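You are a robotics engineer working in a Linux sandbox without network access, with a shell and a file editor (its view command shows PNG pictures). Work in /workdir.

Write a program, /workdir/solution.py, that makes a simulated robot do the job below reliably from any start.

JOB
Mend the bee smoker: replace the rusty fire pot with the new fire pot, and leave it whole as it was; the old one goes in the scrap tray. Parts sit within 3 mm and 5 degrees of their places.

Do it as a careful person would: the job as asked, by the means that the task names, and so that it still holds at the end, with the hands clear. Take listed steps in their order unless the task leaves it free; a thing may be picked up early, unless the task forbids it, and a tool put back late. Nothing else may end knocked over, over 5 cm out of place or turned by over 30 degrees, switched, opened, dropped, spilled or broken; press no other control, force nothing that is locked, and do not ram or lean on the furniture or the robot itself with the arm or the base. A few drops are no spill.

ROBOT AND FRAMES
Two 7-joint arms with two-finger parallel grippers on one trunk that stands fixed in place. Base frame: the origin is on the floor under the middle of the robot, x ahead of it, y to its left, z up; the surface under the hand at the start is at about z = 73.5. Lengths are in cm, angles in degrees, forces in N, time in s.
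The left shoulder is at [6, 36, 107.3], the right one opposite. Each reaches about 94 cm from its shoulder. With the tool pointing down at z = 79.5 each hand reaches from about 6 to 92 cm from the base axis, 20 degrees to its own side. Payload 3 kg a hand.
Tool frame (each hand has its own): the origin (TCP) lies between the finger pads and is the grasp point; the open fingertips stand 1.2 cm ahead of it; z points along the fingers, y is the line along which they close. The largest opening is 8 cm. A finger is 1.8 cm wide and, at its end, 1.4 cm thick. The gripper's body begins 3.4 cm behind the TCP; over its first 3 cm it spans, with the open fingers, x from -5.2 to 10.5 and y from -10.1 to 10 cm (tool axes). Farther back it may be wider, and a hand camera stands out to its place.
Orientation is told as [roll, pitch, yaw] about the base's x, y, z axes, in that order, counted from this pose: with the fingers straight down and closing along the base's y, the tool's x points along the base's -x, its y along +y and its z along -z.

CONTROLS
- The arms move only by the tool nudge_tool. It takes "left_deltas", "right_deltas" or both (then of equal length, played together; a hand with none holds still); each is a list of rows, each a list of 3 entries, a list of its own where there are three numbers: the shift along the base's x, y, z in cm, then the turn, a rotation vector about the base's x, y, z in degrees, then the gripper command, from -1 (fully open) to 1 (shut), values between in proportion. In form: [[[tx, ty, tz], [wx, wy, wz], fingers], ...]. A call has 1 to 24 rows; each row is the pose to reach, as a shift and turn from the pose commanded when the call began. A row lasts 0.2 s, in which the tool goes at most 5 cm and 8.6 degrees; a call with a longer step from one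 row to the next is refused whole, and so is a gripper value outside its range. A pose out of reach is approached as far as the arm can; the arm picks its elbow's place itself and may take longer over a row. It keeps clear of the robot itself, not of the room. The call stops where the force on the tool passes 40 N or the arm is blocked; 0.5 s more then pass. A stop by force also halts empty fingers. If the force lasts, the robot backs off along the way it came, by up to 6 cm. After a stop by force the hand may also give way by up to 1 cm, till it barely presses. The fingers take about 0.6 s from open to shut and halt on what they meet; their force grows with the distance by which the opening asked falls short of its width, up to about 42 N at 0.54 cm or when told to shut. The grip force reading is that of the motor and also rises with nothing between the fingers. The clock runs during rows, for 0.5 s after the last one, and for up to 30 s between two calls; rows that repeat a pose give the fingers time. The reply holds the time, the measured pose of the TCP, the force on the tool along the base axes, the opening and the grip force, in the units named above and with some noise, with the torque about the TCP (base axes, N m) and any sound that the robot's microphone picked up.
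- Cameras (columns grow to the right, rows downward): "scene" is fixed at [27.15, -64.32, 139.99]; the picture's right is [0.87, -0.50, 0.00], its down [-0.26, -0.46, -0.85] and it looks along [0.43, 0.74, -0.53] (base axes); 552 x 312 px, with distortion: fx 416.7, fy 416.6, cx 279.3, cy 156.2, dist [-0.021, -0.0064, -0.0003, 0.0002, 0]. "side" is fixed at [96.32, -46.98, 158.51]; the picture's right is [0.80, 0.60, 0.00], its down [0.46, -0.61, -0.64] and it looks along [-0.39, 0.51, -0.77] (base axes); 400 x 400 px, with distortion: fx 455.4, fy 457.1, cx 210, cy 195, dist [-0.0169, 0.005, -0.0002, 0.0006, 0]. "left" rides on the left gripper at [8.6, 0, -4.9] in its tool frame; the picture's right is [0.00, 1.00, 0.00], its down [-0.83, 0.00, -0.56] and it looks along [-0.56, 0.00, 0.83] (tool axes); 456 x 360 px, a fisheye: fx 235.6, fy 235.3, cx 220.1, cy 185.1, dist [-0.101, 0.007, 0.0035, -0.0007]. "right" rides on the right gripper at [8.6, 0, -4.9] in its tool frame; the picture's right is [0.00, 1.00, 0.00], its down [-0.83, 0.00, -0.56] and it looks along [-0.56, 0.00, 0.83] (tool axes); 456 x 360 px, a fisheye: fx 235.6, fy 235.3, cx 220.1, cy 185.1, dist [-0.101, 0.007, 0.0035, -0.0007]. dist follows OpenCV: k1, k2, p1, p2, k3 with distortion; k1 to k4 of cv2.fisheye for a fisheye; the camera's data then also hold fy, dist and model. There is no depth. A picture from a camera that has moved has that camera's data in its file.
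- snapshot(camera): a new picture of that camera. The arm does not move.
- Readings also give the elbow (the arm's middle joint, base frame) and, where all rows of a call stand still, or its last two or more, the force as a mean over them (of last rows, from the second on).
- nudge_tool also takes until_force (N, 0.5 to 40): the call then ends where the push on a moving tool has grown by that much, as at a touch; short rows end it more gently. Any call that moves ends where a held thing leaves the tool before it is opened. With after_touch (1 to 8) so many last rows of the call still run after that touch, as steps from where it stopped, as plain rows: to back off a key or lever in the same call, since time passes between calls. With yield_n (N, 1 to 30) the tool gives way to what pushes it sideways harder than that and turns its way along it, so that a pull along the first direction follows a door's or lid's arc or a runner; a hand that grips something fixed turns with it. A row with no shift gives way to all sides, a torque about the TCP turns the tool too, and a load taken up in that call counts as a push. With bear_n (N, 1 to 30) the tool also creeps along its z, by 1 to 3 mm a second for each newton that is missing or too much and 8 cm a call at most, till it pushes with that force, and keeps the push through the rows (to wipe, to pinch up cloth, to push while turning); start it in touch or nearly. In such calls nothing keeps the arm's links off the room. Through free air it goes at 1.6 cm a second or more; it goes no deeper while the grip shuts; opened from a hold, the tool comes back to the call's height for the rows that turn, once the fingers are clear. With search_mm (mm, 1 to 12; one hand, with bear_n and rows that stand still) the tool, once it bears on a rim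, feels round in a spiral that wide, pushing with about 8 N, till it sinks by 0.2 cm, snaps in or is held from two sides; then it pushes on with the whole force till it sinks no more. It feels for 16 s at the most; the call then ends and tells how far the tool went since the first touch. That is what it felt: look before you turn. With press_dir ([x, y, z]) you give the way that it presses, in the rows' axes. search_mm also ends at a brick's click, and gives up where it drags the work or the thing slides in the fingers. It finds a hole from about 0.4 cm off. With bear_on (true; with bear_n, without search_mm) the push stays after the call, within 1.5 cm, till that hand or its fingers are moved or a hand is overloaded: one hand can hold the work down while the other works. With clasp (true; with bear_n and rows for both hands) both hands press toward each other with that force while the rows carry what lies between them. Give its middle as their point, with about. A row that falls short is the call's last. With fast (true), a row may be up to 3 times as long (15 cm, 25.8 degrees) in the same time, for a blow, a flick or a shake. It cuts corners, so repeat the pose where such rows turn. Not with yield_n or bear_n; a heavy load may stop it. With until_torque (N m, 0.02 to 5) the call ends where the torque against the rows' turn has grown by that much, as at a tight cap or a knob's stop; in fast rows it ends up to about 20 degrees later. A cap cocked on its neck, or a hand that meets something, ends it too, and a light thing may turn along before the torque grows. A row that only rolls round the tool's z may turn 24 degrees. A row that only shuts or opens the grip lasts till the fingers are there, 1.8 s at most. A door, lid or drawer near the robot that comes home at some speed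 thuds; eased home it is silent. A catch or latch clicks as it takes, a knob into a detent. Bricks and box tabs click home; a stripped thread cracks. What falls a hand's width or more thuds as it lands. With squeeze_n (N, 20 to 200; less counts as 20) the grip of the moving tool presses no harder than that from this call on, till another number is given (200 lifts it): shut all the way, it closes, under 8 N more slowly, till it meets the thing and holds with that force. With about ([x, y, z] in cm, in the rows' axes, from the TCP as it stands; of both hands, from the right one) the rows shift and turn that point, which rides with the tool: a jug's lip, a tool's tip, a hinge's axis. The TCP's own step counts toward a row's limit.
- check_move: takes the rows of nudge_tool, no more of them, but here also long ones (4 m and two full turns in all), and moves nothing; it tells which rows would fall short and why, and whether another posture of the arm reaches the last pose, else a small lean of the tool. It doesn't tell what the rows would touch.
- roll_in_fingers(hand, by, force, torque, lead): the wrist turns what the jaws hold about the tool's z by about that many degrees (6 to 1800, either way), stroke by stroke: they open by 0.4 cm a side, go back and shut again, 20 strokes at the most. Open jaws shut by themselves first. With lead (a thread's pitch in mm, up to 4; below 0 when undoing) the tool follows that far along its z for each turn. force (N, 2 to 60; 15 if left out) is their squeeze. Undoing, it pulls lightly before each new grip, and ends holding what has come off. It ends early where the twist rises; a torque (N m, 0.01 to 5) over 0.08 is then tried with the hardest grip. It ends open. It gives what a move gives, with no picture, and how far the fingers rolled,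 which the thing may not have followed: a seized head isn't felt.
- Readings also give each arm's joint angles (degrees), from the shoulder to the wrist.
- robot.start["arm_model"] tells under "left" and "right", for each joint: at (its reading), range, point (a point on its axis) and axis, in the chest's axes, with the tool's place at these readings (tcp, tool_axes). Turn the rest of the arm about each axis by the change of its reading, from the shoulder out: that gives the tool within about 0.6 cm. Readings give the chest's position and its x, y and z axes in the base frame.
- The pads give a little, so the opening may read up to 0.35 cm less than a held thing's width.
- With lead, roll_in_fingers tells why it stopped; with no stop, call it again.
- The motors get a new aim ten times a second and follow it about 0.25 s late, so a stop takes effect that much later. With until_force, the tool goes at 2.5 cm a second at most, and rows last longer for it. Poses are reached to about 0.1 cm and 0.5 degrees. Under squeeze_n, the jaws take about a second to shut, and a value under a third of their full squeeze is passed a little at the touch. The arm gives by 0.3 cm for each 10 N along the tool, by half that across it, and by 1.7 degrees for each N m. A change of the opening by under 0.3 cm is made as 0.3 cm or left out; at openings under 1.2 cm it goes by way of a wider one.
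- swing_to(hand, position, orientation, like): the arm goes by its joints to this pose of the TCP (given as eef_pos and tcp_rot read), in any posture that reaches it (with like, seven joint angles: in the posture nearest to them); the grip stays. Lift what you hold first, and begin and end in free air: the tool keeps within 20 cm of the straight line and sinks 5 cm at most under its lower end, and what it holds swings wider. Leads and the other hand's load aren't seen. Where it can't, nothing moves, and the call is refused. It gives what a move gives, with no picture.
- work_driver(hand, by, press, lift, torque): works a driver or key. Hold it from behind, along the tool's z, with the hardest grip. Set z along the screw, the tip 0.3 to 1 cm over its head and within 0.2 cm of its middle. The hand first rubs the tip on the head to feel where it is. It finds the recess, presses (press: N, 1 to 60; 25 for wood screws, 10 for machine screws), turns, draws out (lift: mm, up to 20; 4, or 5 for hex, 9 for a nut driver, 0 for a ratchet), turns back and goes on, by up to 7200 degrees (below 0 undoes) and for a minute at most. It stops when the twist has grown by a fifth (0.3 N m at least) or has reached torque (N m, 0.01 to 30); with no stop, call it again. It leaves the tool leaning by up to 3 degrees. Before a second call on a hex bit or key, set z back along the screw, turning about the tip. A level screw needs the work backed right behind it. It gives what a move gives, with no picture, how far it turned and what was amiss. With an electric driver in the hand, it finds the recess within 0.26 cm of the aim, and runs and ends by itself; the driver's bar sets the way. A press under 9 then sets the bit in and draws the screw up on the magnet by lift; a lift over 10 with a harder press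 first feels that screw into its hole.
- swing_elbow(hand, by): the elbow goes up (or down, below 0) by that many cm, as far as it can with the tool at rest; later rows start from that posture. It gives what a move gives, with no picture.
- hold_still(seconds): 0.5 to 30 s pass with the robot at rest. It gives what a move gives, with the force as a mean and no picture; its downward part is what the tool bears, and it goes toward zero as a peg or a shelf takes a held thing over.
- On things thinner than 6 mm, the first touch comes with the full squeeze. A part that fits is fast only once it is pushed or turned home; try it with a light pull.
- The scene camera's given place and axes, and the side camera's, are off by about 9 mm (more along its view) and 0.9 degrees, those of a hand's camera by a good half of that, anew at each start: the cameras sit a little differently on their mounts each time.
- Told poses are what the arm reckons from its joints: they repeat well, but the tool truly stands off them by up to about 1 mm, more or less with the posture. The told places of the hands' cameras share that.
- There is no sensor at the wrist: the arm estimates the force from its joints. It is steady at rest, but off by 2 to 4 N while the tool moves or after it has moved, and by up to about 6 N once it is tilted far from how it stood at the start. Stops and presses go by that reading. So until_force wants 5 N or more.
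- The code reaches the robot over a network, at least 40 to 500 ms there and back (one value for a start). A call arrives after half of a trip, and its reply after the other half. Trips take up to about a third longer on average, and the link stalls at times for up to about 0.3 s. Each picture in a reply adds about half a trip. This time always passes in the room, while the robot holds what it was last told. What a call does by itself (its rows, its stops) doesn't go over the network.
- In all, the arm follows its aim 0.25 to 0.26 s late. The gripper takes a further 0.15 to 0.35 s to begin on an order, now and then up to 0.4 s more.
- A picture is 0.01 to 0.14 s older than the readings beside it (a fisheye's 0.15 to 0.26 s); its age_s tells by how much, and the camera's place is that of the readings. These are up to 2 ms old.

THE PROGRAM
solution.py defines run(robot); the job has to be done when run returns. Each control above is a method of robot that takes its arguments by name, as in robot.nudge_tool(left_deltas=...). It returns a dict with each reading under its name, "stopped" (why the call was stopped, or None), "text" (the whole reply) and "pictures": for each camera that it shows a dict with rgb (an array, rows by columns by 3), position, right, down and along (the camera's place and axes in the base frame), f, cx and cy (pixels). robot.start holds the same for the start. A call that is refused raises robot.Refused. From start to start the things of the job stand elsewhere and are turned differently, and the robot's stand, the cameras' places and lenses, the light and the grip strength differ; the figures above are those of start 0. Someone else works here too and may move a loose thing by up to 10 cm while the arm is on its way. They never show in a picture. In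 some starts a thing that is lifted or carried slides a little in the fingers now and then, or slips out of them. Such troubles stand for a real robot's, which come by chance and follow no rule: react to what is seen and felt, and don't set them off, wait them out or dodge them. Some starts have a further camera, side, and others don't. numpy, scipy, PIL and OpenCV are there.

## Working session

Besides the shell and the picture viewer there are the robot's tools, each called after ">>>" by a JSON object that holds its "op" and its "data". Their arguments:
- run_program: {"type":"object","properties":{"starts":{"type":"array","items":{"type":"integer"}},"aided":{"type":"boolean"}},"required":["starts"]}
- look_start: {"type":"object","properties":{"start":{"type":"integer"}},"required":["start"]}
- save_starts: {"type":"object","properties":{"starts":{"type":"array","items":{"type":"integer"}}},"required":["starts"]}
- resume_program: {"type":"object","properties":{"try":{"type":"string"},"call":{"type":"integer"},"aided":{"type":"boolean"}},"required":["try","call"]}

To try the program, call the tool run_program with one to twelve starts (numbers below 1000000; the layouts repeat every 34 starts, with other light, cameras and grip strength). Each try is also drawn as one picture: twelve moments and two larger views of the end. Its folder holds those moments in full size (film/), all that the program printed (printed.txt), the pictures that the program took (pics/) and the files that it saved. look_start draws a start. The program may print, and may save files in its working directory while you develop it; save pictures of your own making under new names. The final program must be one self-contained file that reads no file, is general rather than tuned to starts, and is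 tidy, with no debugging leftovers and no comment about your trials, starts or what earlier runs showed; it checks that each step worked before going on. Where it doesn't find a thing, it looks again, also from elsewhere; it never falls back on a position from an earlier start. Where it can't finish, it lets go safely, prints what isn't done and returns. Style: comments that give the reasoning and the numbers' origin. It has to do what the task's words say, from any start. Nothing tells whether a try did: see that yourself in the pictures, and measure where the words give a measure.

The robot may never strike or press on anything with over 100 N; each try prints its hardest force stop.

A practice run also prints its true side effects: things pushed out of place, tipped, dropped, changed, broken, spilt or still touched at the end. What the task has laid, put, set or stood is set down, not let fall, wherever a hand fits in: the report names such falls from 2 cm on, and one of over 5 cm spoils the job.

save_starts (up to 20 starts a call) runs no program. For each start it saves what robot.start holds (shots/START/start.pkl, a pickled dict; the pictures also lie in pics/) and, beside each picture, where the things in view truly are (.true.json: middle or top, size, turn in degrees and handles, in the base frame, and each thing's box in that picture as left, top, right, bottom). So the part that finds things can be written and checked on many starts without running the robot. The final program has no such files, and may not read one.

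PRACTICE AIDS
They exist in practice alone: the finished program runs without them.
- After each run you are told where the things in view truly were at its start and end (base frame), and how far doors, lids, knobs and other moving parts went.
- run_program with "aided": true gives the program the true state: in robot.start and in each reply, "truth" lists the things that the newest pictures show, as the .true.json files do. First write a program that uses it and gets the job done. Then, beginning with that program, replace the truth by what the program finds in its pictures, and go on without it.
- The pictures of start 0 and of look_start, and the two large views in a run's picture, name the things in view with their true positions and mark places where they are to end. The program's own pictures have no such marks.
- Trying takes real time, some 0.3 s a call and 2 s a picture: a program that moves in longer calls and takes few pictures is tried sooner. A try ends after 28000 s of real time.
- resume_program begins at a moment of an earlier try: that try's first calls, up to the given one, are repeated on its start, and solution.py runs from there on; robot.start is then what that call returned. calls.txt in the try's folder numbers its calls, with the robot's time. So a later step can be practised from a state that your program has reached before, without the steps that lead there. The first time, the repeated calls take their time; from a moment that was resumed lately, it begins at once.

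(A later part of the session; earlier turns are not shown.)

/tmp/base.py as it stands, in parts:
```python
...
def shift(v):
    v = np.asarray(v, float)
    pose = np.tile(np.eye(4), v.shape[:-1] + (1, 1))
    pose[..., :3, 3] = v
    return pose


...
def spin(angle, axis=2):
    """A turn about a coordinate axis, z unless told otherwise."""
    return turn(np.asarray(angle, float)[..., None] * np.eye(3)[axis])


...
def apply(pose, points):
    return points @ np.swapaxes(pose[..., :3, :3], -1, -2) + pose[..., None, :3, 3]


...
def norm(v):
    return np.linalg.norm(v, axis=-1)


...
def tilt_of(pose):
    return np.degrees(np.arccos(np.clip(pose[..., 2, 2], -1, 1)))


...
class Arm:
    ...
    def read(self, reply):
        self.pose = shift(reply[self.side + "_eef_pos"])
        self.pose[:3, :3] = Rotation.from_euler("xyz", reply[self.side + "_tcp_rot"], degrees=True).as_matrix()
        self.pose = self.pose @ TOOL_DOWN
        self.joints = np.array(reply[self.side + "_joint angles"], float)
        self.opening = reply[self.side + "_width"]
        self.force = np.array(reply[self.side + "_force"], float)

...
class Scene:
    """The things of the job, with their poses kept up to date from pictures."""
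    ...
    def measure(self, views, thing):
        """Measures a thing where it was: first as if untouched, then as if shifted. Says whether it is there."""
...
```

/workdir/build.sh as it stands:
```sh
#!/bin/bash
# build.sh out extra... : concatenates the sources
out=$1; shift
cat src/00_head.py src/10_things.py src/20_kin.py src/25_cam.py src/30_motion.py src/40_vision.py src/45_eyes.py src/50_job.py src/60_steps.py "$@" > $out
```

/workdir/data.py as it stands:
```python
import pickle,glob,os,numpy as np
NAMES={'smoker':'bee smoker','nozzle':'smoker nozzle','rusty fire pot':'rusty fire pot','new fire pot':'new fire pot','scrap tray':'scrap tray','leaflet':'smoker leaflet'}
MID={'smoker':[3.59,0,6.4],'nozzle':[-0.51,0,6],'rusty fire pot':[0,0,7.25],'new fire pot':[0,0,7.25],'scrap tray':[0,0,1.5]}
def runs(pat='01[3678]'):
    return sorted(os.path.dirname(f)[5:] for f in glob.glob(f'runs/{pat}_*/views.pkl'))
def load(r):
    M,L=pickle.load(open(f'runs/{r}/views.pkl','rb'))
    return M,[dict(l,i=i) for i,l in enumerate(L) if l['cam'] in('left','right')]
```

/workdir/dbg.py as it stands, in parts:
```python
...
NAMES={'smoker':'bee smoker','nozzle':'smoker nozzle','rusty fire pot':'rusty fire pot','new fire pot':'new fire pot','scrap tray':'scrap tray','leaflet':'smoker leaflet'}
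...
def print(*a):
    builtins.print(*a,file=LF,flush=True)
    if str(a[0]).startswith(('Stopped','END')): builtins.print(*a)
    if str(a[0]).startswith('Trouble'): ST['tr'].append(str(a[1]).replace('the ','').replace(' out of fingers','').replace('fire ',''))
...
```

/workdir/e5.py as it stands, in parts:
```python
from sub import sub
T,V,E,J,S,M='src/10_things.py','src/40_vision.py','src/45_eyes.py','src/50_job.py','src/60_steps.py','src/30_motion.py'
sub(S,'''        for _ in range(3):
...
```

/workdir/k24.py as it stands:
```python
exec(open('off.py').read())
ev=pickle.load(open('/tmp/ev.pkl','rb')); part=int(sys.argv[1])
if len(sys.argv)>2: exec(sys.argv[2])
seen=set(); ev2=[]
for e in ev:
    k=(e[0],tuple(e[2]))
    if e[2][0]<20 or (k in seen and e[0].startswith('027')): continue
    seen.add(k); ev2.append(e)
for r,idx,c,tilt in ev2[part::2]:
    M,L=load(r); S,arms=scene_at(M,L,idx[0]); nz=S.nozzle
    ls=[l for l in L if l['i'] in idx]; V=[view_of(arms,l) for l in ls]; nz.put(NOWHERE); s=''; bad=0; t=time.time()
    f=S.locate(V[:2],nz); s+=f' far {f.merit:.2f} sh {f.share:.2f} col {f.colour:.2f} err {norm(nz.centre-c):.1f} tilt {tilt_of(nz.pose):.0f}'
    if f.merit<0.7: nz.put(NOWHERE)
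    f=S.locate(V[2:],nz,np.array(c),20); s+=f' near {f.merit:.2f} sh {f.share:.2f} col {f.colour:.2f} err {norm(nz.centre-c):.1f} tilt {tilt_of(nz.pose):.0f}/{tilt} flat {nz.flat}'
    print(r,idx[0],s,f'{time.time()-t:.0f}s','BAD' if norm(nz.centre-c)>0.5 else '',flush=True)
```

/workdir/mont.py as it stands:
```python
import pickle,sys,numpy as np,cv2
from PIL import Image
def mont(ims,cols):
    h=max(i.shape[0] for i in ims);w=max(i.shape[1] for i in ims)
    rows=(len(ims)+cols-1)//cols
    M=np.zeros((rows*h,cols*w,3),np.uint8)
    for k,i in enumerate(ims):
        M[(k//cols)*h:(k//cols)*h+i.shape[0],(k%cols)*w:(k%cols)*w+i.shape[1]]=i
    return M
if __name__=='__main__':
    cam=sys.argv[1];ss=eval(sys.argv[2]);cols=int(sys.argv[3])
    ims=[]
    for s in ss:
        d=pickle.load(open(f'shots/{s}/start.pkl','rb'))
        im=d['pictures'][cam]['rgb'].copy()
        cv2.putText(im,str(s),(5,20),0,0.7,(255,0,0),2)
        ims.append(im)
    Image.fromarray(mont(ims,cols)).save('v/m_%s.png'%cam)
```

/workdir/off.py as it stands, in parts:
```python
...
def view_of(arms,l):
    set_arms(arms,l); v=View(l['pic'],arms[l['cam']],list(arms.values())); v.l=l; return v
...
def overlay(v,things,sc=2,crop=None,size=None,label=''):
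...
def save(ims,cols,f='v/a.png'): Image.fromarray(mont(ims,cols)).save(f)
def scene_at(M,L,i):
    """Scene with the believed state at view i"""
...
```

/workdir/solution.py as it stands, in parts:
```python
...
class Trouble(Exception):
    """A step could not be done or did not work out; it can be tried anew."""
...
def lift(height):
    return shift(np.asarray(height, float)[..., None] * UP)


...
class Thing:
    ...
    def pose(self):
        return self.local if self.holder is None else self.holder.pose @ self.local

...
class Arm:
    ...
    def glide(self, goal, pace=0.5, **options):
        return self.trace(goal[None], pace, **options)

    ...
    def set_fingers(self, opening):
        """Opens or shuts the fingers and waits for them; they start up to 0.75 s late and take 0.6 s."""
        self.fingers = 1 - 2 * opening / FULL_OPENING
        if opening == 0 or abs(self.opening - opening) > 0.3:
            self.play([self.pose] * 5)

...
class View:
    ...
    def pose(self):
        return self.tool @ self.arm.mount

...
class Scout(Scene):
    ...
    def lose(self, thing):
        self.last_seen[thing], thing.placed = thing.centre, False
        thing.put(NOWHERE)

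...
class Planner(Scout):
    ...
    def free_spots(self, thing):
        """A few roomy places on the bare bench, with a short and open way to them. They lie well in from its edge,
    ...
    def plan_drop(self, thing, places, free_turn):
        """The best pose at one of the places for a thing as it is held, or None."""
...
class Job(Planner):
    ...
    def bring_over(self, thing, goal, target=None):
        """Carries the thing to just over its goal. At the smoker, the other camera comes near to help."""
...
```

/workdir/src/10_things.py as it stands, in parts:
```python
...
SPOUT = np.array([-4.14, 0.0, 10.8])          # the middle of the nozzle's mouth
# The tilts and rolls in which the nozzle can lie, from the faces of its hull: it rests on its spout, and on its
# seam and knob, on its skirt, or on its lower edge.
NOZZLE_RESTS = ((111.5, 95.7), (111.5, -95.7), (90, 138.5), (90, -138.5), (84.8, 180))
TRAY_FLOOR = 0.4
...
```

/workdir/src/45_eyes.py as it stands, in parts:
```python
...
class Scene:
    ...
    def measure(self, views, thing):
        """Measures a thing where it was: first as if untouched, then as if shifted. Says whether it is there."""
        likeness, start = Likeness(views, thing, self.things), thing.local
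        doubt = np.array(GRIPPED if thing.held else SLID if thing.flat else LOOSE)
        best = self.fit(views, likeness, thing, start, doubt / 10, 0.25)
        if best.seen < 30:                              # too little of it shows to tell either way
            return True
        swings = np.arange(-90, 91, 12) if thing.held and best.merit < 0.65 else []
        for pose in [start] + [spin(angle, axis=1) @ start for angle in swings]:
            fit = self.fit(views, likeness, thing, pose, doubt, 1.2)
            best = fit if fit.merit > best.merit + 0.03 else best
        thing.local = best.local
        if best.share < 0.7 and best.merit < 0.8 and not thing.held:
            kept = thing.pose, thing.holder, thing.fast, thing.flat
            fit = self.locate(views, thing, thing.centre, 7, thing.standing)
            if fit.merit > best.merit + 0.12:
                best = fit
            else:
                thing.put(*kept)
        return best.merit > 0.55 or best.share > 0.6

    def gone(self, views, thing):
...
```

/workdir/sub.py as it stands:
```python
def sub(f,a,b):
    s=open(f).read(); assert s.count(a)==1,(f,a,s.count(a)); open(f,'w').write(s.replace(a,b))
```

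View /workdir/v/a.png

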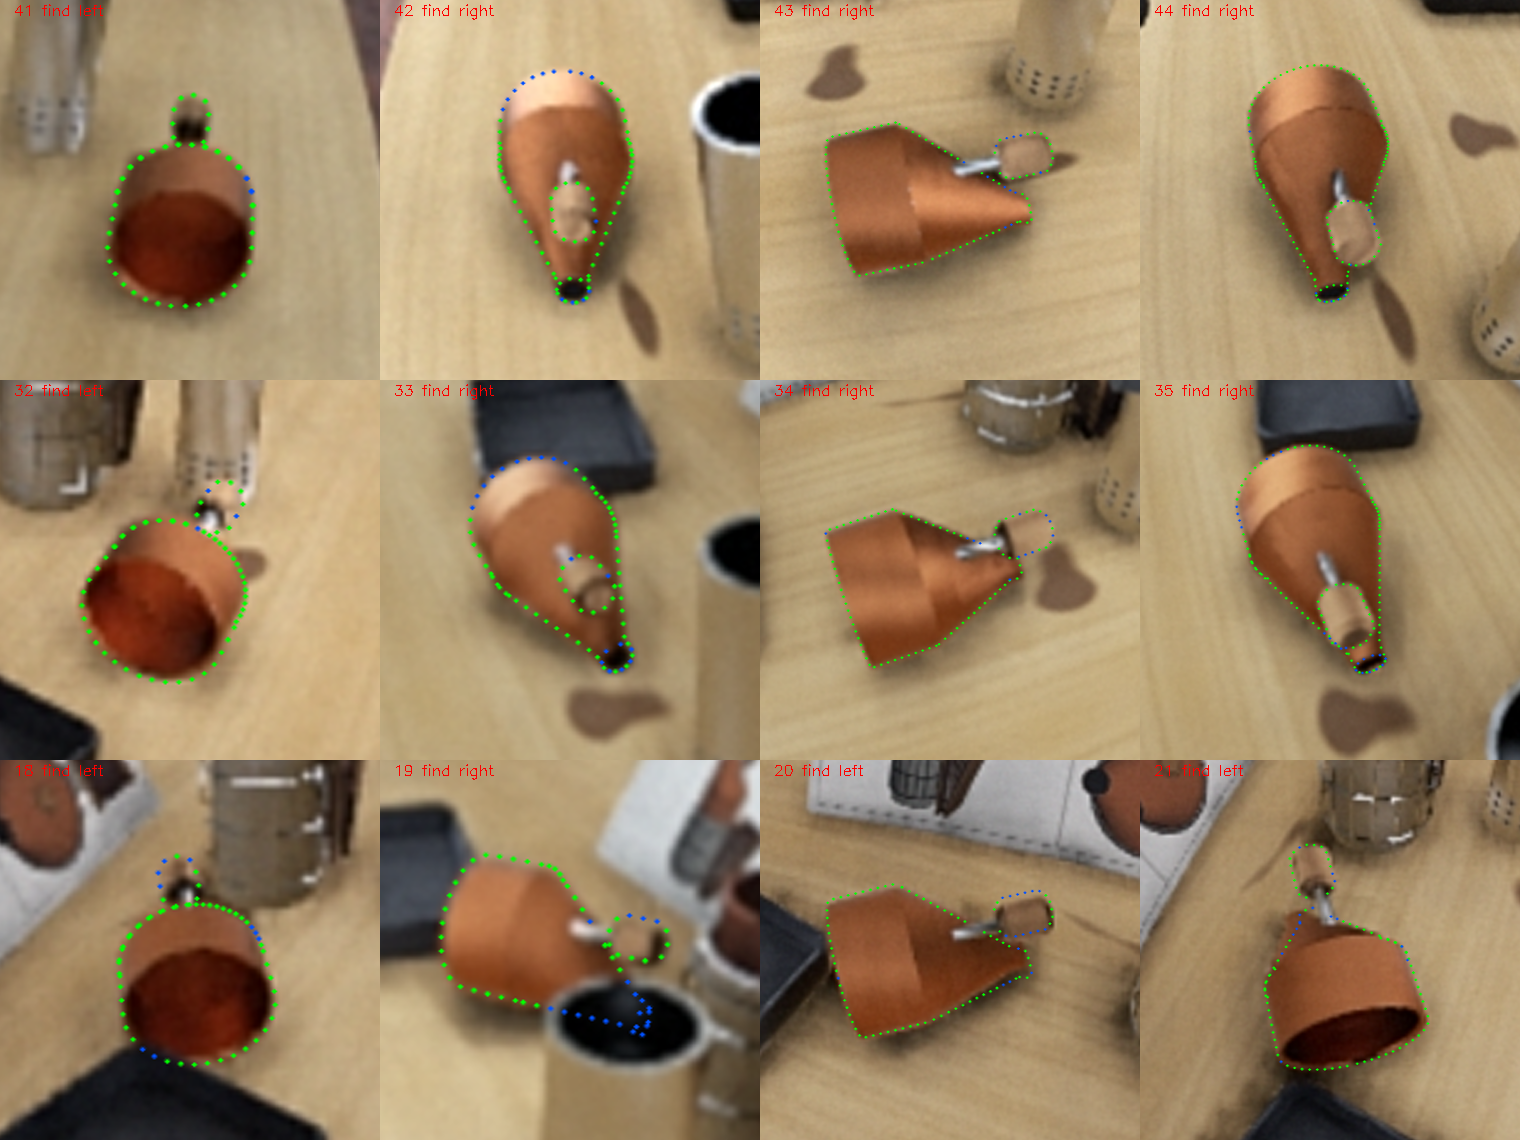

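```bash
cd /workdir && export OMP_NUM_THREADS=1 OPENBLAS_NUM_THREADS=1 && python - <<'E'
exec(open('sub.py').read())
sub('src/10_things.py','(90, -138.5), (84.8, 180))','(90, -138.5), (85, 167), (85, -167))')
sub('src/10_things.py','''# The tilts and rolls in which the nozzle can lie, from the faces of its hull: it rests on its spout, and on its
# seam and knob, on its skirt, or on its lower edge.''','''# The tilts and rolls in which the nozzle can lie. It rests on its spout, and besides on its seam and knob, on its
# skirt, or on its lower edge.''')
E
(python k24.py 0 > /tmp/p0.txt 2>&1 &); timeout 570 python k24.py 1 > /tmp/p1.txt 2>&1; sleep 10; sort /tmp/p0.txt /tmp/p1.txt | awk '{ if ($10>0.5 || $14<1.1 || $20>0.3 || $24=="False") print }'; cat /tmp/p?.txt | wc -l; grep -n "nozzle\|pick\|lies\|Trouble\|call" runs/033_start102/log.txt | cut -c1-160 | head -60
```

```text
022_start14 34  far 1.01 sh 0.92 col 0.41 err 0.2 tilt 0 near 1.09 sh 0.87 col 0.58 err 0.2 tilt 0/0 flat True 7s 
022_start16 16  far 0.83 sh 0.80 col 0.48 err 4.7 tilt 85 near 1.19 sh 0.92 col 0.72 err 0.1 tilt 111/112 flat True 8s 
022_start17 16  far 0.92 sh 0.80 col 0.57 err 1.1 tilt 22 near 1.02 sh 0.81 col 0.58 err 0.2 tilt 7/7 flat False 9s 
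028_start102 18  far 1.11 sh 0.88 col 0.78 err 1.0 tilt 90 near 1.20 sh 0.87 col 0.84 err 0.2 tilt 112/112 flat True 7s 
028_start110 18  far 0.92 sh 0.67 col 0.76 err 5.3 tilt 111 near 1.13 sh 0.78 col 0.84 err 0.2 tilt 111/112 flat True 9s 
028_start110 34  far 0.95 sh 0.70 col 0.72 err 2.3 tilt 111 near 1.21 sh 0.86 col 0.84 err 0.1 tilt 111/112 flat True 8s 
031_start102 18  far 0.98 sh 0.82 col 0.70 err 1.2 tilt 90 near 1.18 sh 0.87 col 0.81 err 0.0 tilt 111/112 flat True 7s 
031_start102 62  far 0.90 sh 0.69 col 0.61 err 2.6 tilt 111 near 1.03 sh 0.74 col 0.71 err 0.2 tilt 112/112 flat True 10s 
031_start115 18  far 0.99 sh 0.83 col 0.64 err 3.1 tilt 85 near 1.28 sh 0.95 col 0.85 err 0.1 tilt 112/112 flat True 7s 
033_start102 32  far 0.94 sh 0.79 col 0.54 err 2.0 tilt 111 near 0.91 sh 0.83 col 0.29 err 0.2 tilt 85/85 flat True 10s 
033_start105 18  far 0.97 sh 0.91 col 0.38 err 0.1 tilt 90 near 1.00 sh 0.84 col 0.45 err 0.1 tilt 90/90 flat True 7s 
033_start105 24  far 0.91 sh 0.86 col 0.35 err 0.1 tilt 90 near 1.02 sh 0.87 col 0.46 err 0.1 tilt 90/90 flat True 8s 
033_start105 32  far 0.91 sh 0.85 col 0.35 err 0.1 tilt 90 near 1.03 sh 0.88 col 0.44 err 0.1 tilt 90/90 flat True 9s 
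033_start105 40  far 0.91 sh 0.84 col 0.37 err 0.1 tilt 90 near 1.02 sh 0.82 col 0.53 err 0.1 tilt 90/90 flat True 9s 
033_start119 31  far 1.04 sh 0.74 col 0.80 err 2.7 tilt 111 near 1.23 sh 0.90 col 0.84 err 0.2 tilt 112/112 flat True 8s 
033_start119 41  far 0.91 sh 0.82 col 0.38 err 0.2 tilt 85 near 1.08 sh 0.90 col 0.49 err 0.2 tilt 85/85 flat True 8s 
033_start119 47  far 0.98 sh 0.84 col 0.47 err 0.2 tilt 85 near 1.07 sh 0.87 col 0.54 err 0.2 tilt 85/85 flat True 8s 
033_start119 61  far 0.97 sh 0.75 col 0.71 err 3.6 tilt 90 near 1.26 sh 0.91 col 0.85 err 0.1 tilt 112/112 flat True 9s 
54
1:survey  [call 0 t 0 view 2]
2:take_nozzle_off  [call 18 t 40 view 10]
3:      call 30 t 74.8  ['heard: pop']
4:park nozzle [call 35 t 85 view 16]
5:Trouble: test drop
6:regroup  [call 43 t 108 view 18]
7:find nozzle [call 46 t 116 view 18]
8:      locate nozzle 1.04 share 0.82 col 0.72 n 96 [71.7  0.7 77.3] 90
9:      locate nozzle 1.17 share 0.93 col 0.75 n 184 [72.2  1.3 77.5] 84
10:   found nozzle [72.21  1.31 77.54] tilt 84
11:park nozzle [call 54 t 129 view 24]
12:   lies 12
13:   pick nozzle right (135, 0.5)
15:regroup  [call 73 t 196 view 32]
16:find nozzle [call 76 t 206 view 32]
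17:      locate nozzle 0.94 share 0.78 col 0.54 n 115 [61.7 -2.7 76.5] 111
18:      locate nozzle 0.70 share 0.70 col 0.63 n 185 [61.2 -2.3 75.2] 128
19:      locate nozzle 0.84 share 0.61 col 0.52 n 318 [61.5 -2.7 76.4] 112
20:      locate nozzle 0.97 share 0.62 col 0.80 n 210 [61.4 -2.3 76.4] 111
21:   found nozzle [61.44 -2.34 76.45] tilt 111
22:      OFF find view 37 nozzle  [-1.25 -0.71  1.06] yaw 0 tilt 85 believed 111.4
23:park nozzle [call 87 t 244 view 38]
24:   pick nozzle None None
25:   lies 12
26:   pick nozzle right (135, 0.5)
27:      OFF look view 39 nozzle  [-1.39 -0.43  1.06] yaw 0 tilt 85 believed 111.4
29:Trouble: the fingers met something on the way down to the nozzle
30:regroup  [call 95 t 278 view 40]
31:find nozzle [call 98 t 288 view 40]
32:      locate nozzle 1.00 share 0.74 col 0.73 n 121 [56.6 -3.7 77.3] 90
33:      locate nozzle 1.19 share 0.84 col 0.85 n 204 [54.6 -4.8 76.5] 111
34:   found nozzle [54.59 -4.84 76.47] tilt 111
35:park nozzle [call 106 t 301 view 46]
36:   pick nozzle left (90, 2.28)
37:      locate nozzle 0.63 share 0.48 col 0.39 n 225 [56.6 -3.8 77.2] 90
38:      OFF look view 47 nozzle  [0.28 0.06 0.04] yaw 0 tilt 112 believed 111.5
40:Trouble: the nozzle is not where it was
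41:regroup  [call 119 t 331 view 50]
42:find nozzle [call 124 t 349 view 50]
43:      locate nozzle 1.00 share 0.74 col 0.72 n 121 [56.6 -3.6 77.3] 90
44:      locate nozzle 1.22 share 0.87 col 0.85 n 203 [54.5 -4.8 76.5] 111
45:   found nozzle [54.53 -4.79 76.47] tilt 111
46:park nozzle [call 132 t 363 view 56]
47:   pick nozzle left (90, 2.28)
48:      locate nozzle 0.59 share 0.46 col 0.34 n 223 [56.5 -3.9 77.3] 90
50:      OFF look view 61 nozzle held [ 0.02  0.25 -0.  ] yaw 1.1 tilt 1 believed 0.3
51:scrap_old_pot  [call 156 t 418 view 64]
52:   pick rusty fire pot right (12, 5.84)
53:      call 165 t 439.8 stopped in row 7 (right hand): the held thing left the tool; the commanded pose is now the []
54:Trouble: the rusty fire pot slipped out of the fingers
55:regroup  [call 165 t 440 view 66]
56:find rusty fire pot [call 168 t 447 view 66]
60:scrap_old_pot  [call 176 t 459 view 72]
61:   pick rusty fire pot right (12, 5.84)
62:fit_new_pot  [call 193 t 495 view 78]
63:   pick new fire pot right (0, 5.84)
65:put_nozzle_on  [call 211 t 534 view 84]
66:   pick nozzle right (0, 2.28)
67:      call 232 t 577.3 stopped in row 21 (right hand): the force on the tool changed by as much as was asked; the ['heard: snap']
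69:   nozzle off [ 0.04 -0.02 -0.03] [-0.12 -0.06  0.92] True
```

```bash
cd /workdir && export OMP_NUM_THREADS=1 OPENBLAS_NUM_THREADS=1 && sed -n 35,42p runs/033_start102/log.txt; sed -n 106,121p runs/033_start102/calls.txt | cut -c1-250; cat > k26.py <<'E'
exec(open('off.py').read())
ims=[]
M,L=load('033_start102')
for i in (46,47,48,49,56,57,58,59):
    S,arms=scene_at(M,L,i); nz=S.nozzle; v=view_of(arms,L[i]); print(i,L[i]['n'],L[i]['truth'].get('smoker nozzle'),nz.centre,arms['left'].opening)
    ims.append(overlay(v,[nz],3,(nz.centre,12),380))
save(ims,4)
E
python k26.py
```

```text
park nozzle [call 106 t 301 view 46]
   pick nozzle left (90, 2.28)
      locate nozzle 0.63 share 0.48 col 0.39 n 225 [56.6 -3.8 77.2] 90
      OFF look view 47 nozzle  [0.28 0.06 0.04] yaw 0 tilt 112 believed 111.5
   lower 0.29
Trouble: the nozzle is not where it was
regroup  [call 119 t 331 view 50]
find nozzle [call 124 t 349 view 50]
106 304.2 s snapshot
107 308.7 s nudge_tool
108 314.5 s nudge_tool
109 317.7 s nudge_tool
110 317.8 s snapshot
111 317.9 s snapshot
112 322.7 s nudge_tool
113 324.1 s nudge_tool
114 326.4 s nudge_tool
115 327.8 s nudge_tool
116 329.8 s nudge_tool
117 331.4 s nudge_tool
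118 331.5 s snapshot
119 331.6 s snapshot
120 335.7 s nudge_tool
121 337.7 s nudge_tool
46 110 {'name': 'smoker nozzle', 'centre': [54.8, -4.7, 76.5], 'size': [9.2, 8.0, 12.0], 'yaw': -167.0, 'tilt': 112, 'foot_top_z': [70.1, 82.8]} [54.6  -4.81 76.47] 3.81
47 111 {'name': 'smoker nozzle', 'centre': [54.8, -4.7, 76.5], 'size': [9.2, 8.0, 12.0], 'yaw': -167.0, 'tilt': 112, 'foot_top_z': [70.1, 82.8]} [54.6  -4.81 76.47] 3.81
48 118 {'name': 'smoker nozzle', 'centre': [54.6, -4.7, 78.7], 'size': [9.2, 8.0, 12.0], 'yaw': -167.0, 'tilt': 112, 'foot_top_z': [72.4, 85.0]} [54.44 -4.8  78.63] 2.15
49 119 {'name': 'smoker nozzle', 'centre': [54.6, -4.7, 78.7], 'size': [9.2, 8.0, 12.0], 'yaw': -167.0, 'tilt': 112, 'foot_top_z': [72.4, 85.0]} [54.44 -4.8  78.63] 2.15
56 136 {'name': 'smoker nozzle', 'centre': [54.7, -4.7, 76.5], 'size': [9.2, 8.0, 12.0], 'yaw': -167.0, 'tilt': 112, 'foot_top_z': [70.1, 82.8]} [54.54 -4.75 76.47] 3.85
57 137 {'name': 'smoker nozzle', 'centre': [54.7, -4.7, 76.5], 'size': [9.2, 8.0, 12.0], 'yaw': -167.0, 'tilt': 112, 'foot_top_z': [70.1, 82.8]} [54.54 -4.75 76.47] 3.85
58 146 {'name': 'smoker nozzle', 'centre': [54.6, -4.7, 78.5], 'size': [9.2, 8.0, 12.0], 'yaw': -167.0, 'tilt': 112, 'foot_top_z': [72.2, 84.8]} [54.42 -4.74 78.5 ] 2.15
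59 147 {'name': 'smoker nozzle', 'centre': [54.6, -4.7, 78.5], 'size': [9.2, 8.0, 12.0], 'yaw': -167.0, 'tilt': 112, 'foot_top_z': [72.2, 84.8]} [54.42 -4.74 78.5 ] 2.15
```

View /workdir/v/a.png

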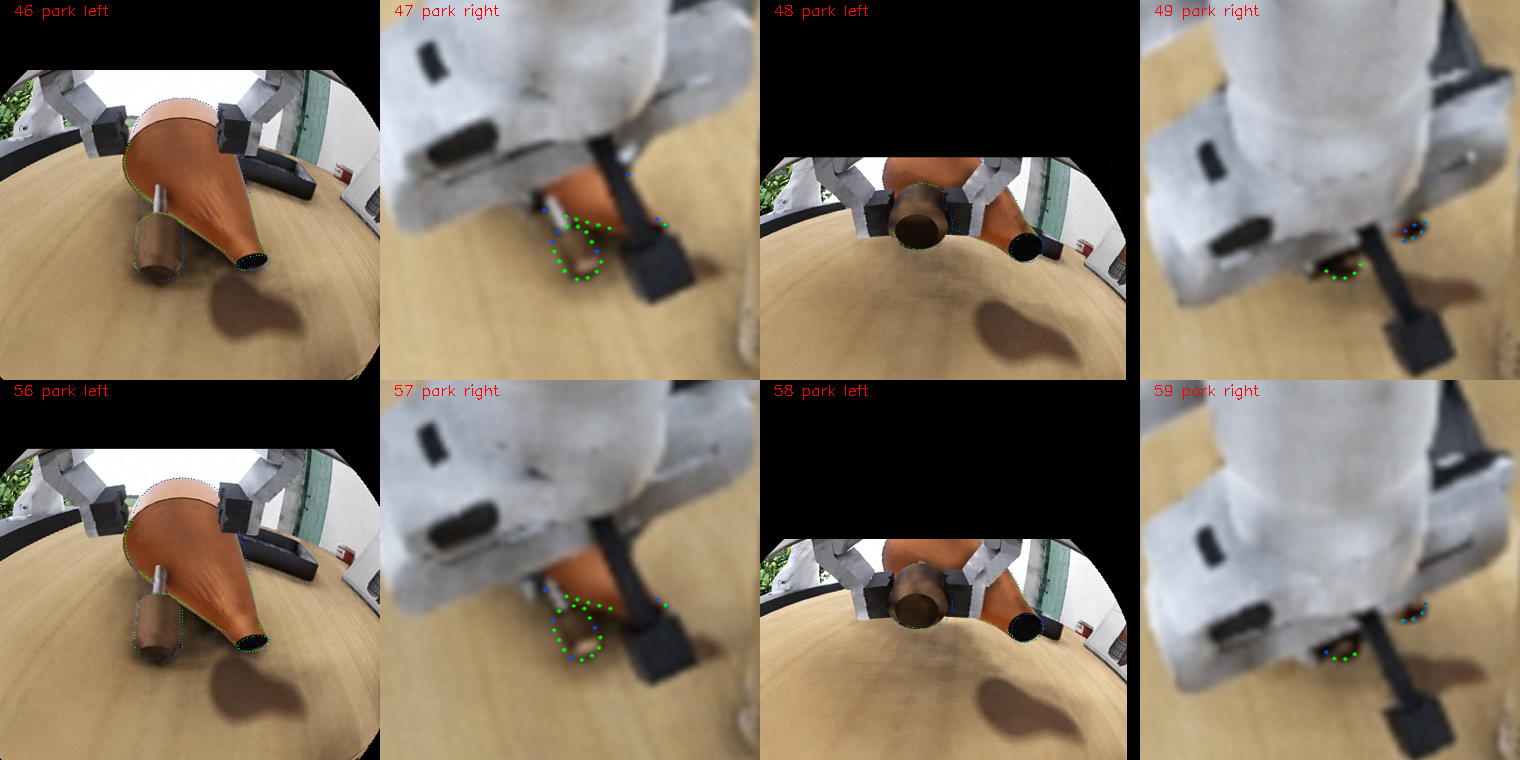

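```bash
cd /workdir && export OMP_NUM_THREADS=1 OPENBLAS_NUM_THREADS=1 && cat > k27.py <<'E'
exec(open('off.py').read())
_fit=Scene.fit; REC=[]
def fit(s,*a):
    f=_fit(s,*a); REC.append(f); return f
Scene.fit=fit
for r in runs('03[13]')+runs('02[678]'):
    M,L=load(r)
    for i in range(10,len(L)-1):
        if 'state' not in L[i] or L[i]['cam']!='left' or L[i+1]['n']!=L[i]['n']+1 or L[i+1]['cam']!='right': continue
        for name in('nozzle','rusty fire pot','new fire pot'):
            if L[i]['state'][name][1] not in('left','right'): continue
            S,arms=scene_at(M,L,i); t={t.name:t for t in S.things}[name]
            V=[view_of(arms,L[k]) for k in(i,i+1)]; REC.clear(); st=t.pose; ok=S.measure(V,t)
            f=max(REC,key=lambda f:f.merit); tr=L[i]['truth'].get(NAMES[name]) or L[i+1]['truth'].get(NAMES[name])
            err=norm(t.centre-tr['centre']) if tr else -1
            if (f.merit<0.7 and f.share<0.7) or err>0.5: print(r,i,L[i]['tag'],name,ok,f'{f.merit:.2f} sh {f.share:.2f} col {f.colour:.2f} n {f.seen} err {err:.2f} tilt {tilt_of(t.pose):.0f}',tr and tr['tilt'],flush=True)
E
timeout 570 python k27.py
```

```text
031_start102 14 take_nozzle_off nozzle True 0.64 sh 0.51 col 0.29 n 478.0 err 0.07 tilt 0 0
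031_start105 14 take_nozzle_off nozzle True 0.63 sh 0.55 col 0.23 n 372.0 err 0.21 tilt 2 2
031_start110 38 park nozzle True 0.65 sh 0.66 col 0.13 n 153.0 err 0.31 tilt 4 1
031_start110 40 park nozzle True 0.60 sh 0.61 col 0.13 n 158.0 err 0.25 tilt 0 3
031_start115 38 park nozzle True 0.68 sh 0.69 col 0.16 n 138.0 err 0.29 tilt 0 3
031_start117 26 park nozzle True 0.91 sh 0.89 col 0.21 n 186.0 err 0.51 tilt 110 112
031_start117 28 park nozzle True 1.00 sh 0.85 col 0.43 n 227.0 err 0.57 tilt 111 114
031_start128 14 take_nozzle_off nozzle True 0.65 sh 0.50 col 0.35 n 434.0 err 0.36 tilt 1 0
033_start102 14 take_nozzle_off nozzle True 0.62 sh 0.50 col 0.28 n 472.0 err 0.10 tilt 0 0
033_start102 48 park nozzle True 0.45 sh 0.45 col 0.15 n 106.0 err 0.34 tilt 110 112
033_start102 58 park nozzle True 0.53 sh 0.67 col -0.15 n 177.0 err 0.35 tilt 112 112
033_start119 14 take_nozzle_off nozzle False 0.55 sh 0.49 col 0.18 n 337.0 err 0.20 tilt 2 2
033_start122 14 take_nozzle_off nozzle True 0.68 sh 0.52 col 0.36 n 461.0 err 0.22 tilt 1 1
033_start123 24 park nozzle True 0.53 sh 0.63 col -0.04 n 142.0 err 0.21 tilt 111 112
026_start102 14 take_nozzle_off nozzle True 0.63 sh 0.50 col 0.29 n 472.0 err 0.09 tilt 0 0
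026_start127 14 take_nozzle_off nozzle True 0.66 sh 0.45 col 0.47 n 446.0 err 0.18 tilt 1 1
026_start128 14 take_nozzle_off nozzle True 0.64 sh 0.48 col 0.35 n 425.0 err 0.23 tilt 1 0
026_start17 14 take_nozzle_off nozzle True 0.66 sh 0.61 col 0.16 n 377.0 err 0.17 tilt 1 1
027_start104 14 take_nozzle_off nozzle True 0.69 sh 0.54 col 0.34 n 459.0 err 0.12 tilt 1 1
027_start108 14 take_nozzle_off nozzle True 0.68 sh 0.55 col 0.32 n 422.0 err 0.13 tilt 1 1
027_start111 14 take_nozzle_off nozzle True 0.67 sh 0.55 col 0.29 n 409.0 err 0.22 tilt 1 1
027_start114 14 take_nozzle_off nozzle True 0.68 sh 0.55 col 0.30 n 457.0 err 0.24 tilt 2 2
027_start116 14 take_nozzle_off nozzle True 0.70 sh 0.56 col 0.33 n 384.0 err 0.34 tilt 2 2
027_start119 14 take_nozzle_off nozzle False 0.56 sh 0.46 col 0.26 n 330.0 err 0.09 tilt 2 2
028_start102 14 take_nozzle_off nozzle True 0.61 sh 0.50 col 0.28 n 468.0 err 0.10 tilt 0 1
028_start110 52 park nozzle True 0.56 sh 0.64 col -0.03 n 162.0 err 0.12 tilt 111 112
028_start128 14 take_nozzle_off nozzle True 0.65 sh 0.48 col 0.38 n 433.0 err 0.38 tilt 1 1
```

```bash
cd /workdir && export OMP_NUM_THREADS=1 OPENBLAS_NUM_THREADS=1 && cat > k28.py <<'E'
exec(open('off.py').read())
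_fit=Scene.fit; REC=[]
def fit(s,*a):
    f=_fit(s,*a); REC.append(f); return f
Scene.fit=fit
rng=np.random.default_rng(0); out=[]
for r in runs('027')[:8]:
    M,L=load(r)
    for i in range(10,len(L)-1):
        if 'state' not in L[i] or L[i]['cam']!='left' or L[i+1]['n']!=L[i]['n']+1 or L[i+1]['cam']!='right' or rng.random()<0.5: continue
        for name in('nozzle','rusty fire pot','new fire pot'):
            if L[i]['state'][name][1] not in('left','right'): continue
            S,arms=scene_at(M,L,i); t={t.name:t for t in S.things}[name]
            V=[view_of(arms,L[k]) for k in(i,i+1)]; st=t.local; s=''
            for tag,d in(('x1.5',shift([1.5,0,0])),('z2',shift([0,0,2])),('z-3',shift([0,0,-3])),('rz30',spin(30)),('ry40',spin(40,axis=1)),('rx20',spin(20,axis=0))):
                t.local=d@st; REC.clear(); S.measure(V,t); f=max(REC,key=lambda f:f.merit)
                e=norm(apply(t.local,t.skin[::9])-apply(st,t.skin[::9])).max() if name=='nozzle' else norm(apply(t.local,np.array([[0,0,0],[0,0,14.]]))-apply(st,np.array([[0,0,0],[0,0,14.]]))).max()
                s+=f' | {tag} {f.merit:.2f} e{e:.1f}'; out.append((f.merit,f.share,e))
            print(r,i,name[:6],s,flush=True)
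out=np.array(out); w=out[out[:,2]>0.7]; print(len(w),np.histogram(w[:,0],[-1,0.3,0.4,0.45,0.5,0.55,0.6,0.7,2]))
E
timeout 570 python k28.py
```

```text
027_start104 30 rusty   | x1.5 1.16 e0.3 | z2 1.16 e0.2 | z-3 0.83 e3.0 | rz30 1.18 e0.2 | ry40 1.16 e0.2 | rx20 0.53 e2.6
027_start104 36 new fi  | x1.5 1.13 e0.1 | z2 1.13 e0.1 | z-3 0.84 e2.9 | rz30 1.16 e0.1 | ry40 1.12 e0.1 | rx20 0.59 e20.3
027_start104 44 nozzle  | x1.5 1.09 e0.1 | z2 1.09 e0.1 | z-3 1.07 e0.1 | rz30 0.66 e2.3 | ry40 1.09 e0.1 | rx20 0.80 e1.5
027_start108 16 nozzle  | x1.5 0.91 e0.1 | z2 0.91 e0.1 | z-3 0.91 e0.1 | rz30 0.55 e2.8 | ry40 0.91 e0.1 | rx20 0.91 e0.1
027_start108 30 rusty   | x1.5 1.24 e0.2 | z2 1.24 e0.2 | z-3 0.86 e3.0 | rz30 1.22 e0.1 | ry40 1.24 e0.2 | rx20 0.59 e3.5
027_start108 42 nozzle  | x1.5 1.14 e0.1 | z2 1.14 e0.1 | z-3 1.13 e0.1 | rz30 0.93 e2.5 | ry40 1.14 e0.1 | rx20 0.69 e2.6
027_start110 14 nozzle  | x1.5 0.75 e0.2 | z2 0.76 e0.2 | z-3 0.33 e1.8 | rz30 0.62 e2.4 | ry40 0.76 e0.2 | rx20 0.65 e1.1
027_start111 14 nozzle  | x1.5 0.68 e0.5 | z2 0.66 e0.5 | z-3 0.38 e1.2 | rz30 0.38 e2.7 | ry40 0.67 e0.5 | rx20 0.31 e2.1
027_start111 22 rusty   | x1.5 1.14 e0.2 | z2 1.15 e0.2 | z-3 0.83 e3.0 | rz30 1.18 e0.1 | ry40 1.15 e0.2 | rx20 0.49 e6.2
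027_start111 34 nozzle  | x1.5 1.00 e0.1 | z2 1.01 e0.1 | z-3 0.33 e3.7 | rz30 0.48 e2.5 | ry40 1.00 e0.1 | rx20 0.58 e3.9
027_start111 36 nozzle  | x1.5 1.03 e0.0 | z2 1.03 e0.0 | z-3 0.33 e3.5 | rz30 0.50 e2.6 | ry40 1.03 e0.0 | rx20 0.66 e3.4
027_start112 14 nozzle  | x1.5 1.06 e0.3 | z2 1.07 e0.3 | z-3 0.61 e0.7 | rz30 0.73 e2.2 | ry40 1.06 e0.3 | rx20 1.04 e0.4
027_start112 16 nozzle  | x1.5 0.98 e0.2 | z2 0.97 e0.2 | z-3 0.46 e1.6 | rz30 0.57 e2.1 | ry40 0.97 e0.2 | rx20 0.60 e3.2
027_start112 28 new fi  | x1.5 1.10 e0.2 | z2 1.10 e0.2 | z-3 0.77 e3.0 | rz30 1.12 e0.1 | ry40 1.10 e0.2 | rx20 0.54 e20.1
027_start114 14 nozzle  | x1.5 0.70 e0.7 | z2 0.67 e0.7 | z-3 0.33 e3.0 | rz30 0.30 e2.7 | ry40 0.68 e0.7 | rx20 0.65 e0.7
027_start114 22 rusty   | x1.5 1.19 e0.2 | z2 1.19 e0.2 | z-3 0.92 e3.0 | rz30 1.17 e0.1 | ry40 1.19 e0.2 | rx20 0.52 e10.8
027_start114 28 new fi  | x1.5 1.03 e0.2 | z2 1.04 e0.2 | z-3 0.68 e2.3 | rz30 1.06 e0.2 | ry40 1.05 e0.1 | rx20 0.68 e3.3
027_start115 14 nozzle  | x1.5 1.02 e0.2 | z2 1.02 e0.2 | z-3 0.63 e1.0 | rz30 0.49 e2.6 | ry40 1.03 e0.2 | rx20 0.99 e0.3
027_start115 22 rusty   | x1.5 1.14 e0.3 | z2 1.15 e0.2 | z-3 0.84 e2.9 | rz30 1.16 e0.2 | ry40 1.15 e0.2 | rx20 0.48 e19.0
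027_start115 28 new fi  | x1.5 1.07 e0.1 | z2 1.08 e0.1 | z-3 0.68 e3.0 | rz30 1.10 e0.1 | ry40 1.07 e0.1 | rx20 0.48 e4.0
027_start116 14 nozzle  | x1.5 0.70 e0.8 | z2 0.70 e0.8 | z-3 0.38 e1.6 | rz30 0.33 e2.9 | ry40 0.69 e0.8 | rx20 0.40 e14.7
027_start116 16 nozzle  | x1.5 1.02 e0.4 | z2 1.02 e0.4 | z-3 0.82 e0.7 | rz30 0.65 e2.2 | ry40 1.03 e0.4 | rx20 0.82 e0.3
027_start116 32 new fi  | x1.5 1.08 e0.1 | z2 1.06 e0.1 | z-3 0.64 e3.0 | rz30 1.09 e0.0 | ry40 1.05 e0.1 | rx20 0.60 e8.3
027_start116 38 nozzle  | x1.5 0.99 e0.2 | z2 0.98 e0.2 | z-3 0.36 e2.8 | rz30 0.59 e2.7 | ry40 0.99 e0.2 | rx20 0.52 e3.5
027_start116 40 nozzle  | x1.5 0.98 e0.1 | z2 0.99 e0.1 | z-3 0.52 e1.4 | rz30 0.55 e2.6 | ry40 0.98 e0.0 | rx20 0.61 e3.1
59 (array([ 0, 11,  1,  7,  6,  8, 15, 11]), array([-1.  ,  0.3 ,  0.4 ,  0.45,  0.5 ,  0.55,  0.6 ,  0.7 ,  2.  ]))
```

```bash
cd /workdir && python - <<'E'
exec(open('sub.py').read())
sub('src/45_eyes.py','''        return best.merit > 0.55 or best.share > 0.6
''','''        return best.merit > (0.42 if thing.held else 0.55) or best.share > 0.6      # a hand hides much of its load
''')
E
cat > test_pot.py <<'E'


# lays each pot over by hand once, to practise picking up a lying pot
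_sd=Job.set_down
def sd(s,thing,goal,target=None):
    if thing is not s.nozzle and not ST.get(thing.name):
        ST[thing.name]=1; arm=thing.holder
        s.bring_over(thing,s.plan_drop(thing,s.free_spots(thing),True)); arm.glide(lift(-1)@arm.pose)
        opts=[arm.pose@spin(a,axis=1) for a in(40,-40)]
        arm.glide(max(opts,key=lambda p:tilt_of(p)),0.4)
        s.lose(thing); arm.set_fingers(8); arm.glide(lift(8)@arm.pose)
        raise Trouble('test drop')
    return _sd(s,thing,goal,target)
Job.set_down=sd
E
./build.sh solution.py dbg.py test_pot.py; python -c "import ast;ast.parse(open('solution.py').read())"; rm -rf runs/00* runs/01[0-5]*; du -sh runs; df -h . | tail -1
```

```text
3.9G	runs
/dev/vda        252G  5.5G   76G   7% /
```

>>> {"op": "run_program", "data": {"starts": [102,105,107,117,119,121], "aided": true}}

```text
start 102: the program ran to its end; ended at 639 s after 298 calls; force stops 0; side effects: none; picture: runs/034_start102/film.png
truly, at the start (base frame, cm): bee smoker middle [73.9, -18.1, 79.9], turned -97.0 degrees; new fire pot middle [63.5, -19.2, 80.7], turned -79.0 degrees; smoker nozzle middle [74.4, -14.1, 91.0], turned -97.0 degrees; porch scrap top [66.8, 19.1, 73.9], turned -102.0 degrees; scrap tray middle [66.8, 19.1, 75.0], turned -102.0 degrees
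truly, at the end (base frame, cm): bee smoker middle [74.0, -17.9, 79.9], turned -97.0 degrees; new fire pot middle [74.3, -14.4, 81.2], turned -92.0 degrees; smoker nozzle middle [74.5, -13.9, 91.0], turned -96.0 degrees; rusty fire pot middle [66.9, 19.1, 81.2], turned -82.0 degrees; porch scrap top [66.8, 19.1, 73.9], turned -102.0 degrees; scrap tray middle [66.8, 19.1, 75.0], turned -102.0 degrees
END nozzle [0.07 0.01 0.  ] yaw 1.0 tilt 0 cpu 159 ['nozzle slipped', 'rusty pot slipped', 'test drop', 'test drop', 'new pot slipped', 'nozzle slipped']

start 105: the program ran to its end; ended at 533 s after 208 calls; force stops 0; side effects: none; picture: runs/034_start105/film.png
truly, at the start (base frame, cm): bee smoker middle [73.5, -18.7, 79.9], turned -160.0 degrees; new fire pot middle [75.1, -38.4, 80.7], turned -151.0 degrees; smoker nozzle middle [77.3, -17.4, 91.0], turned -160.0 degrees; porch scrap top [62.7, 6.0, 73.9], turned -65.0 degrees; scrap tray middle [62.7, 6.0, 75.0], turned -65.0 degrees
truly, at the end (base frame, cm): bee smoker middle [74.7, -18.4, 79.9], turned -160.0 degrees; new fire pot middle [53.9, -18.0, 80.7], turned 40.0 degrees; smoker nozzle middle [57.5, -36.0, 79.5], turned -179.0 degrees; rusty fire pot middle [62.7, 5.9, 81.1], turned 82.0 degrees; porch scrap top [62.7, 6.0, 73.9], turned -65.0 degrees
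Stopped: the new fire pot is nowhere on the bench. Not done: new fire pot into the can, nozzle back on.
END nozzle [ 26.28  10.66 -11.5 ] yaw -19.0 tilt 0 cpu 133 ['test drop', 'rusty pot is not where it was', 'test drop', 'new pot is not where it was']

start 107: the program ran to its end; ended at 602 s after 277 calls; force stops 0; side effects: none; picture: runs/034_start107/film.png
truly, at the start (base frame, cm): bee smoker middle [69.9, -18.9, 79.9], turned -111.0 degrees; new fire pot middle [84.6, -33.3, 80.7], turned -51.0 degrees; smoker nozzle middle [71.4, -15.1, 91.0], turned -111.0 degrees; porch scrap top [68.6, 9.6, 73.9], turned -67.0 degrees; scrap tray middle [68.6, 9.6, 75.0], turned -67.0 degrees
truly, at the end (base frame, cm): bee smoker middle [70.2, -17.8, 79.9], turned -111.0 degrees; new fire pot middle [71.5, -14.5, 81.2], turned -2.0 degrees; smoker nozzle middle [71.6, -14.1, 91.0], turned -110.0 degrees; rusty fire pot middle [68.4, 9.6, 81.2], turned -141.0 degrees; porch scrap top [68.6, 9.6, 73.9], turned -67.0 degrees
END nozzle [ 0.14 -0.02  0.  ] yaw 1.0 tilt 0 cpu 126 ['test drop', 'rusty pot slipped', 'rusty pot slipped', 'test drop', 'new pot slipped', 'new pot slipped']

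start 117: the program ran to its end; ended at 1028 s after 188 calls; force stops 0; side effects: none; picture: runs/034_start117/film.png
truly, at the start (base frame, cm): bee smoker middle [70.9, -9.0, 79.9], turned -89.0 degrees; new fire pot middle [77.6, -27.0, 80.7], turned 48.0 degrees; smoker nozzle middle [70.8, -4.9, 91.0], turned -89.0 degrees; porch scrap top [62.5, 12.0, 73.9], turned -109.0 degrees; scrap tray middle [62.5, 12.0, 75.0], turned -109.0 degrees
truly, at the end (base frame, cm): bee smoker middle [71.0, -8.2, 79.9], turned -89.0 degrees; new fire pot middle [77.6, -27.0, 80.7], turned 48.0 degrees; smoker nozzle middle [80.9, 30.5, 79.5], turned -59.0 degrees; rusty fire pot middle [94.0, 8.5, 76.4], turned 158.0 degrees; porch scrap top [62.5, 12.0, 73.9], turned -109.0 degrees; scrap tray middle [62.5, 12.0, 75.0], turned -109.0 degrees
Stopped: too many mishaps. Not done: rusty fire pot into the scrap tray, new fire pot into the can, nozzle back on.
END nozzle [-34.32  10.47 -11.5 ] yaw 29.0 tilt 0 cpu 878 ['test drop', 'left hand was stopped on its way', 'left hand was stopped on its way', 'no way to move rusty pot', 'no way to move rusty pot', 'no way to move rusty pot']

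start 119: the program ran to its end; ended at 393 s after 160 calls; force stops 0; side effects: none; picture: runs/034_start119/film.png
truly, at the start (base frame, cm): bee smoker middle [65.9, -4.0, 79.9], turned -115.0 degrees; new fire pot middle [51.4, -16.4, 80.7], turned -40.0 degrees; smoker nozzle middle [67.6, -0.3, 91.0], turned -115.0 degrees; porch scrap top [61.3, 23.9, 73.9], turned -90.0 degrees; scrap tray middle [61.3, 23.9, 75.0], turned -90.0 degrees
truly, at the end (base frame, cm): bee smoker middle [66.3, -2.9, 79.9], turned -116.0 degrees; new fire pot middle [68.0, 0.3, 81.2], turned -50.0 degrees; smoker nozzle middle [68.1, 0.7, 91.0], turned -115.0 degrees; rusty fire pot middle [61.2, 23.8, 81.2], turned -98.0 degrees; porch scrap top [61.3, 23.9, 73.9], turned -90.0 degrees; scrap tray middle [61.3, 23.9, 75.0], turned -90.0 degrees
END nozzle [0.08 0.04 0.  ] yaw 1.0 tilt 0 cpu 74 ['test drop', 'new pot slipped']

start 121: the program ran to its end; ended at 388 s after 181 calls; force stops 0; side effects: none; picture: runs/034_start121/film.png
truly, at the start (base frame, cm): bee smoker middle [69.6, -11.0, 79.9], turned -89.0 degrees; new fire pot middle [66.7, -32.9, 80.7], turned -101.0 degrees; smoker nozzle middle [69.5, -7.0, 91.0], turned -89.0 degrees; porch scrap top [75.4, 13.1, 73.9], turned -64.0 degrees; scrap tray middle [75.4, 13.1, 75.0], turned -64.0 degrees
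truly, at the end (base frame, cm): bee smoker middle [69.5, -10.7, 79.9], turned -90.0 degrees; new fire pot middle [69.6, -7.2, 81.2], turned -83.0 degrees; smoker nozzle middle [69.5, -6.7, 91.0], turned -90.0 degrees; rusty fire pot middle [75.1, 12.6, 81.1], turned -135.0 degrees; porch scrap top [75.4, 13.1, 73.9], turned -64.0 degrees
END nozzle [0.1 0.  0. ] yaw 0.0 tilt 0 cpu 81 ['rusty pot slipped', 'rusty pot slipped', 'new pot slipped']
```

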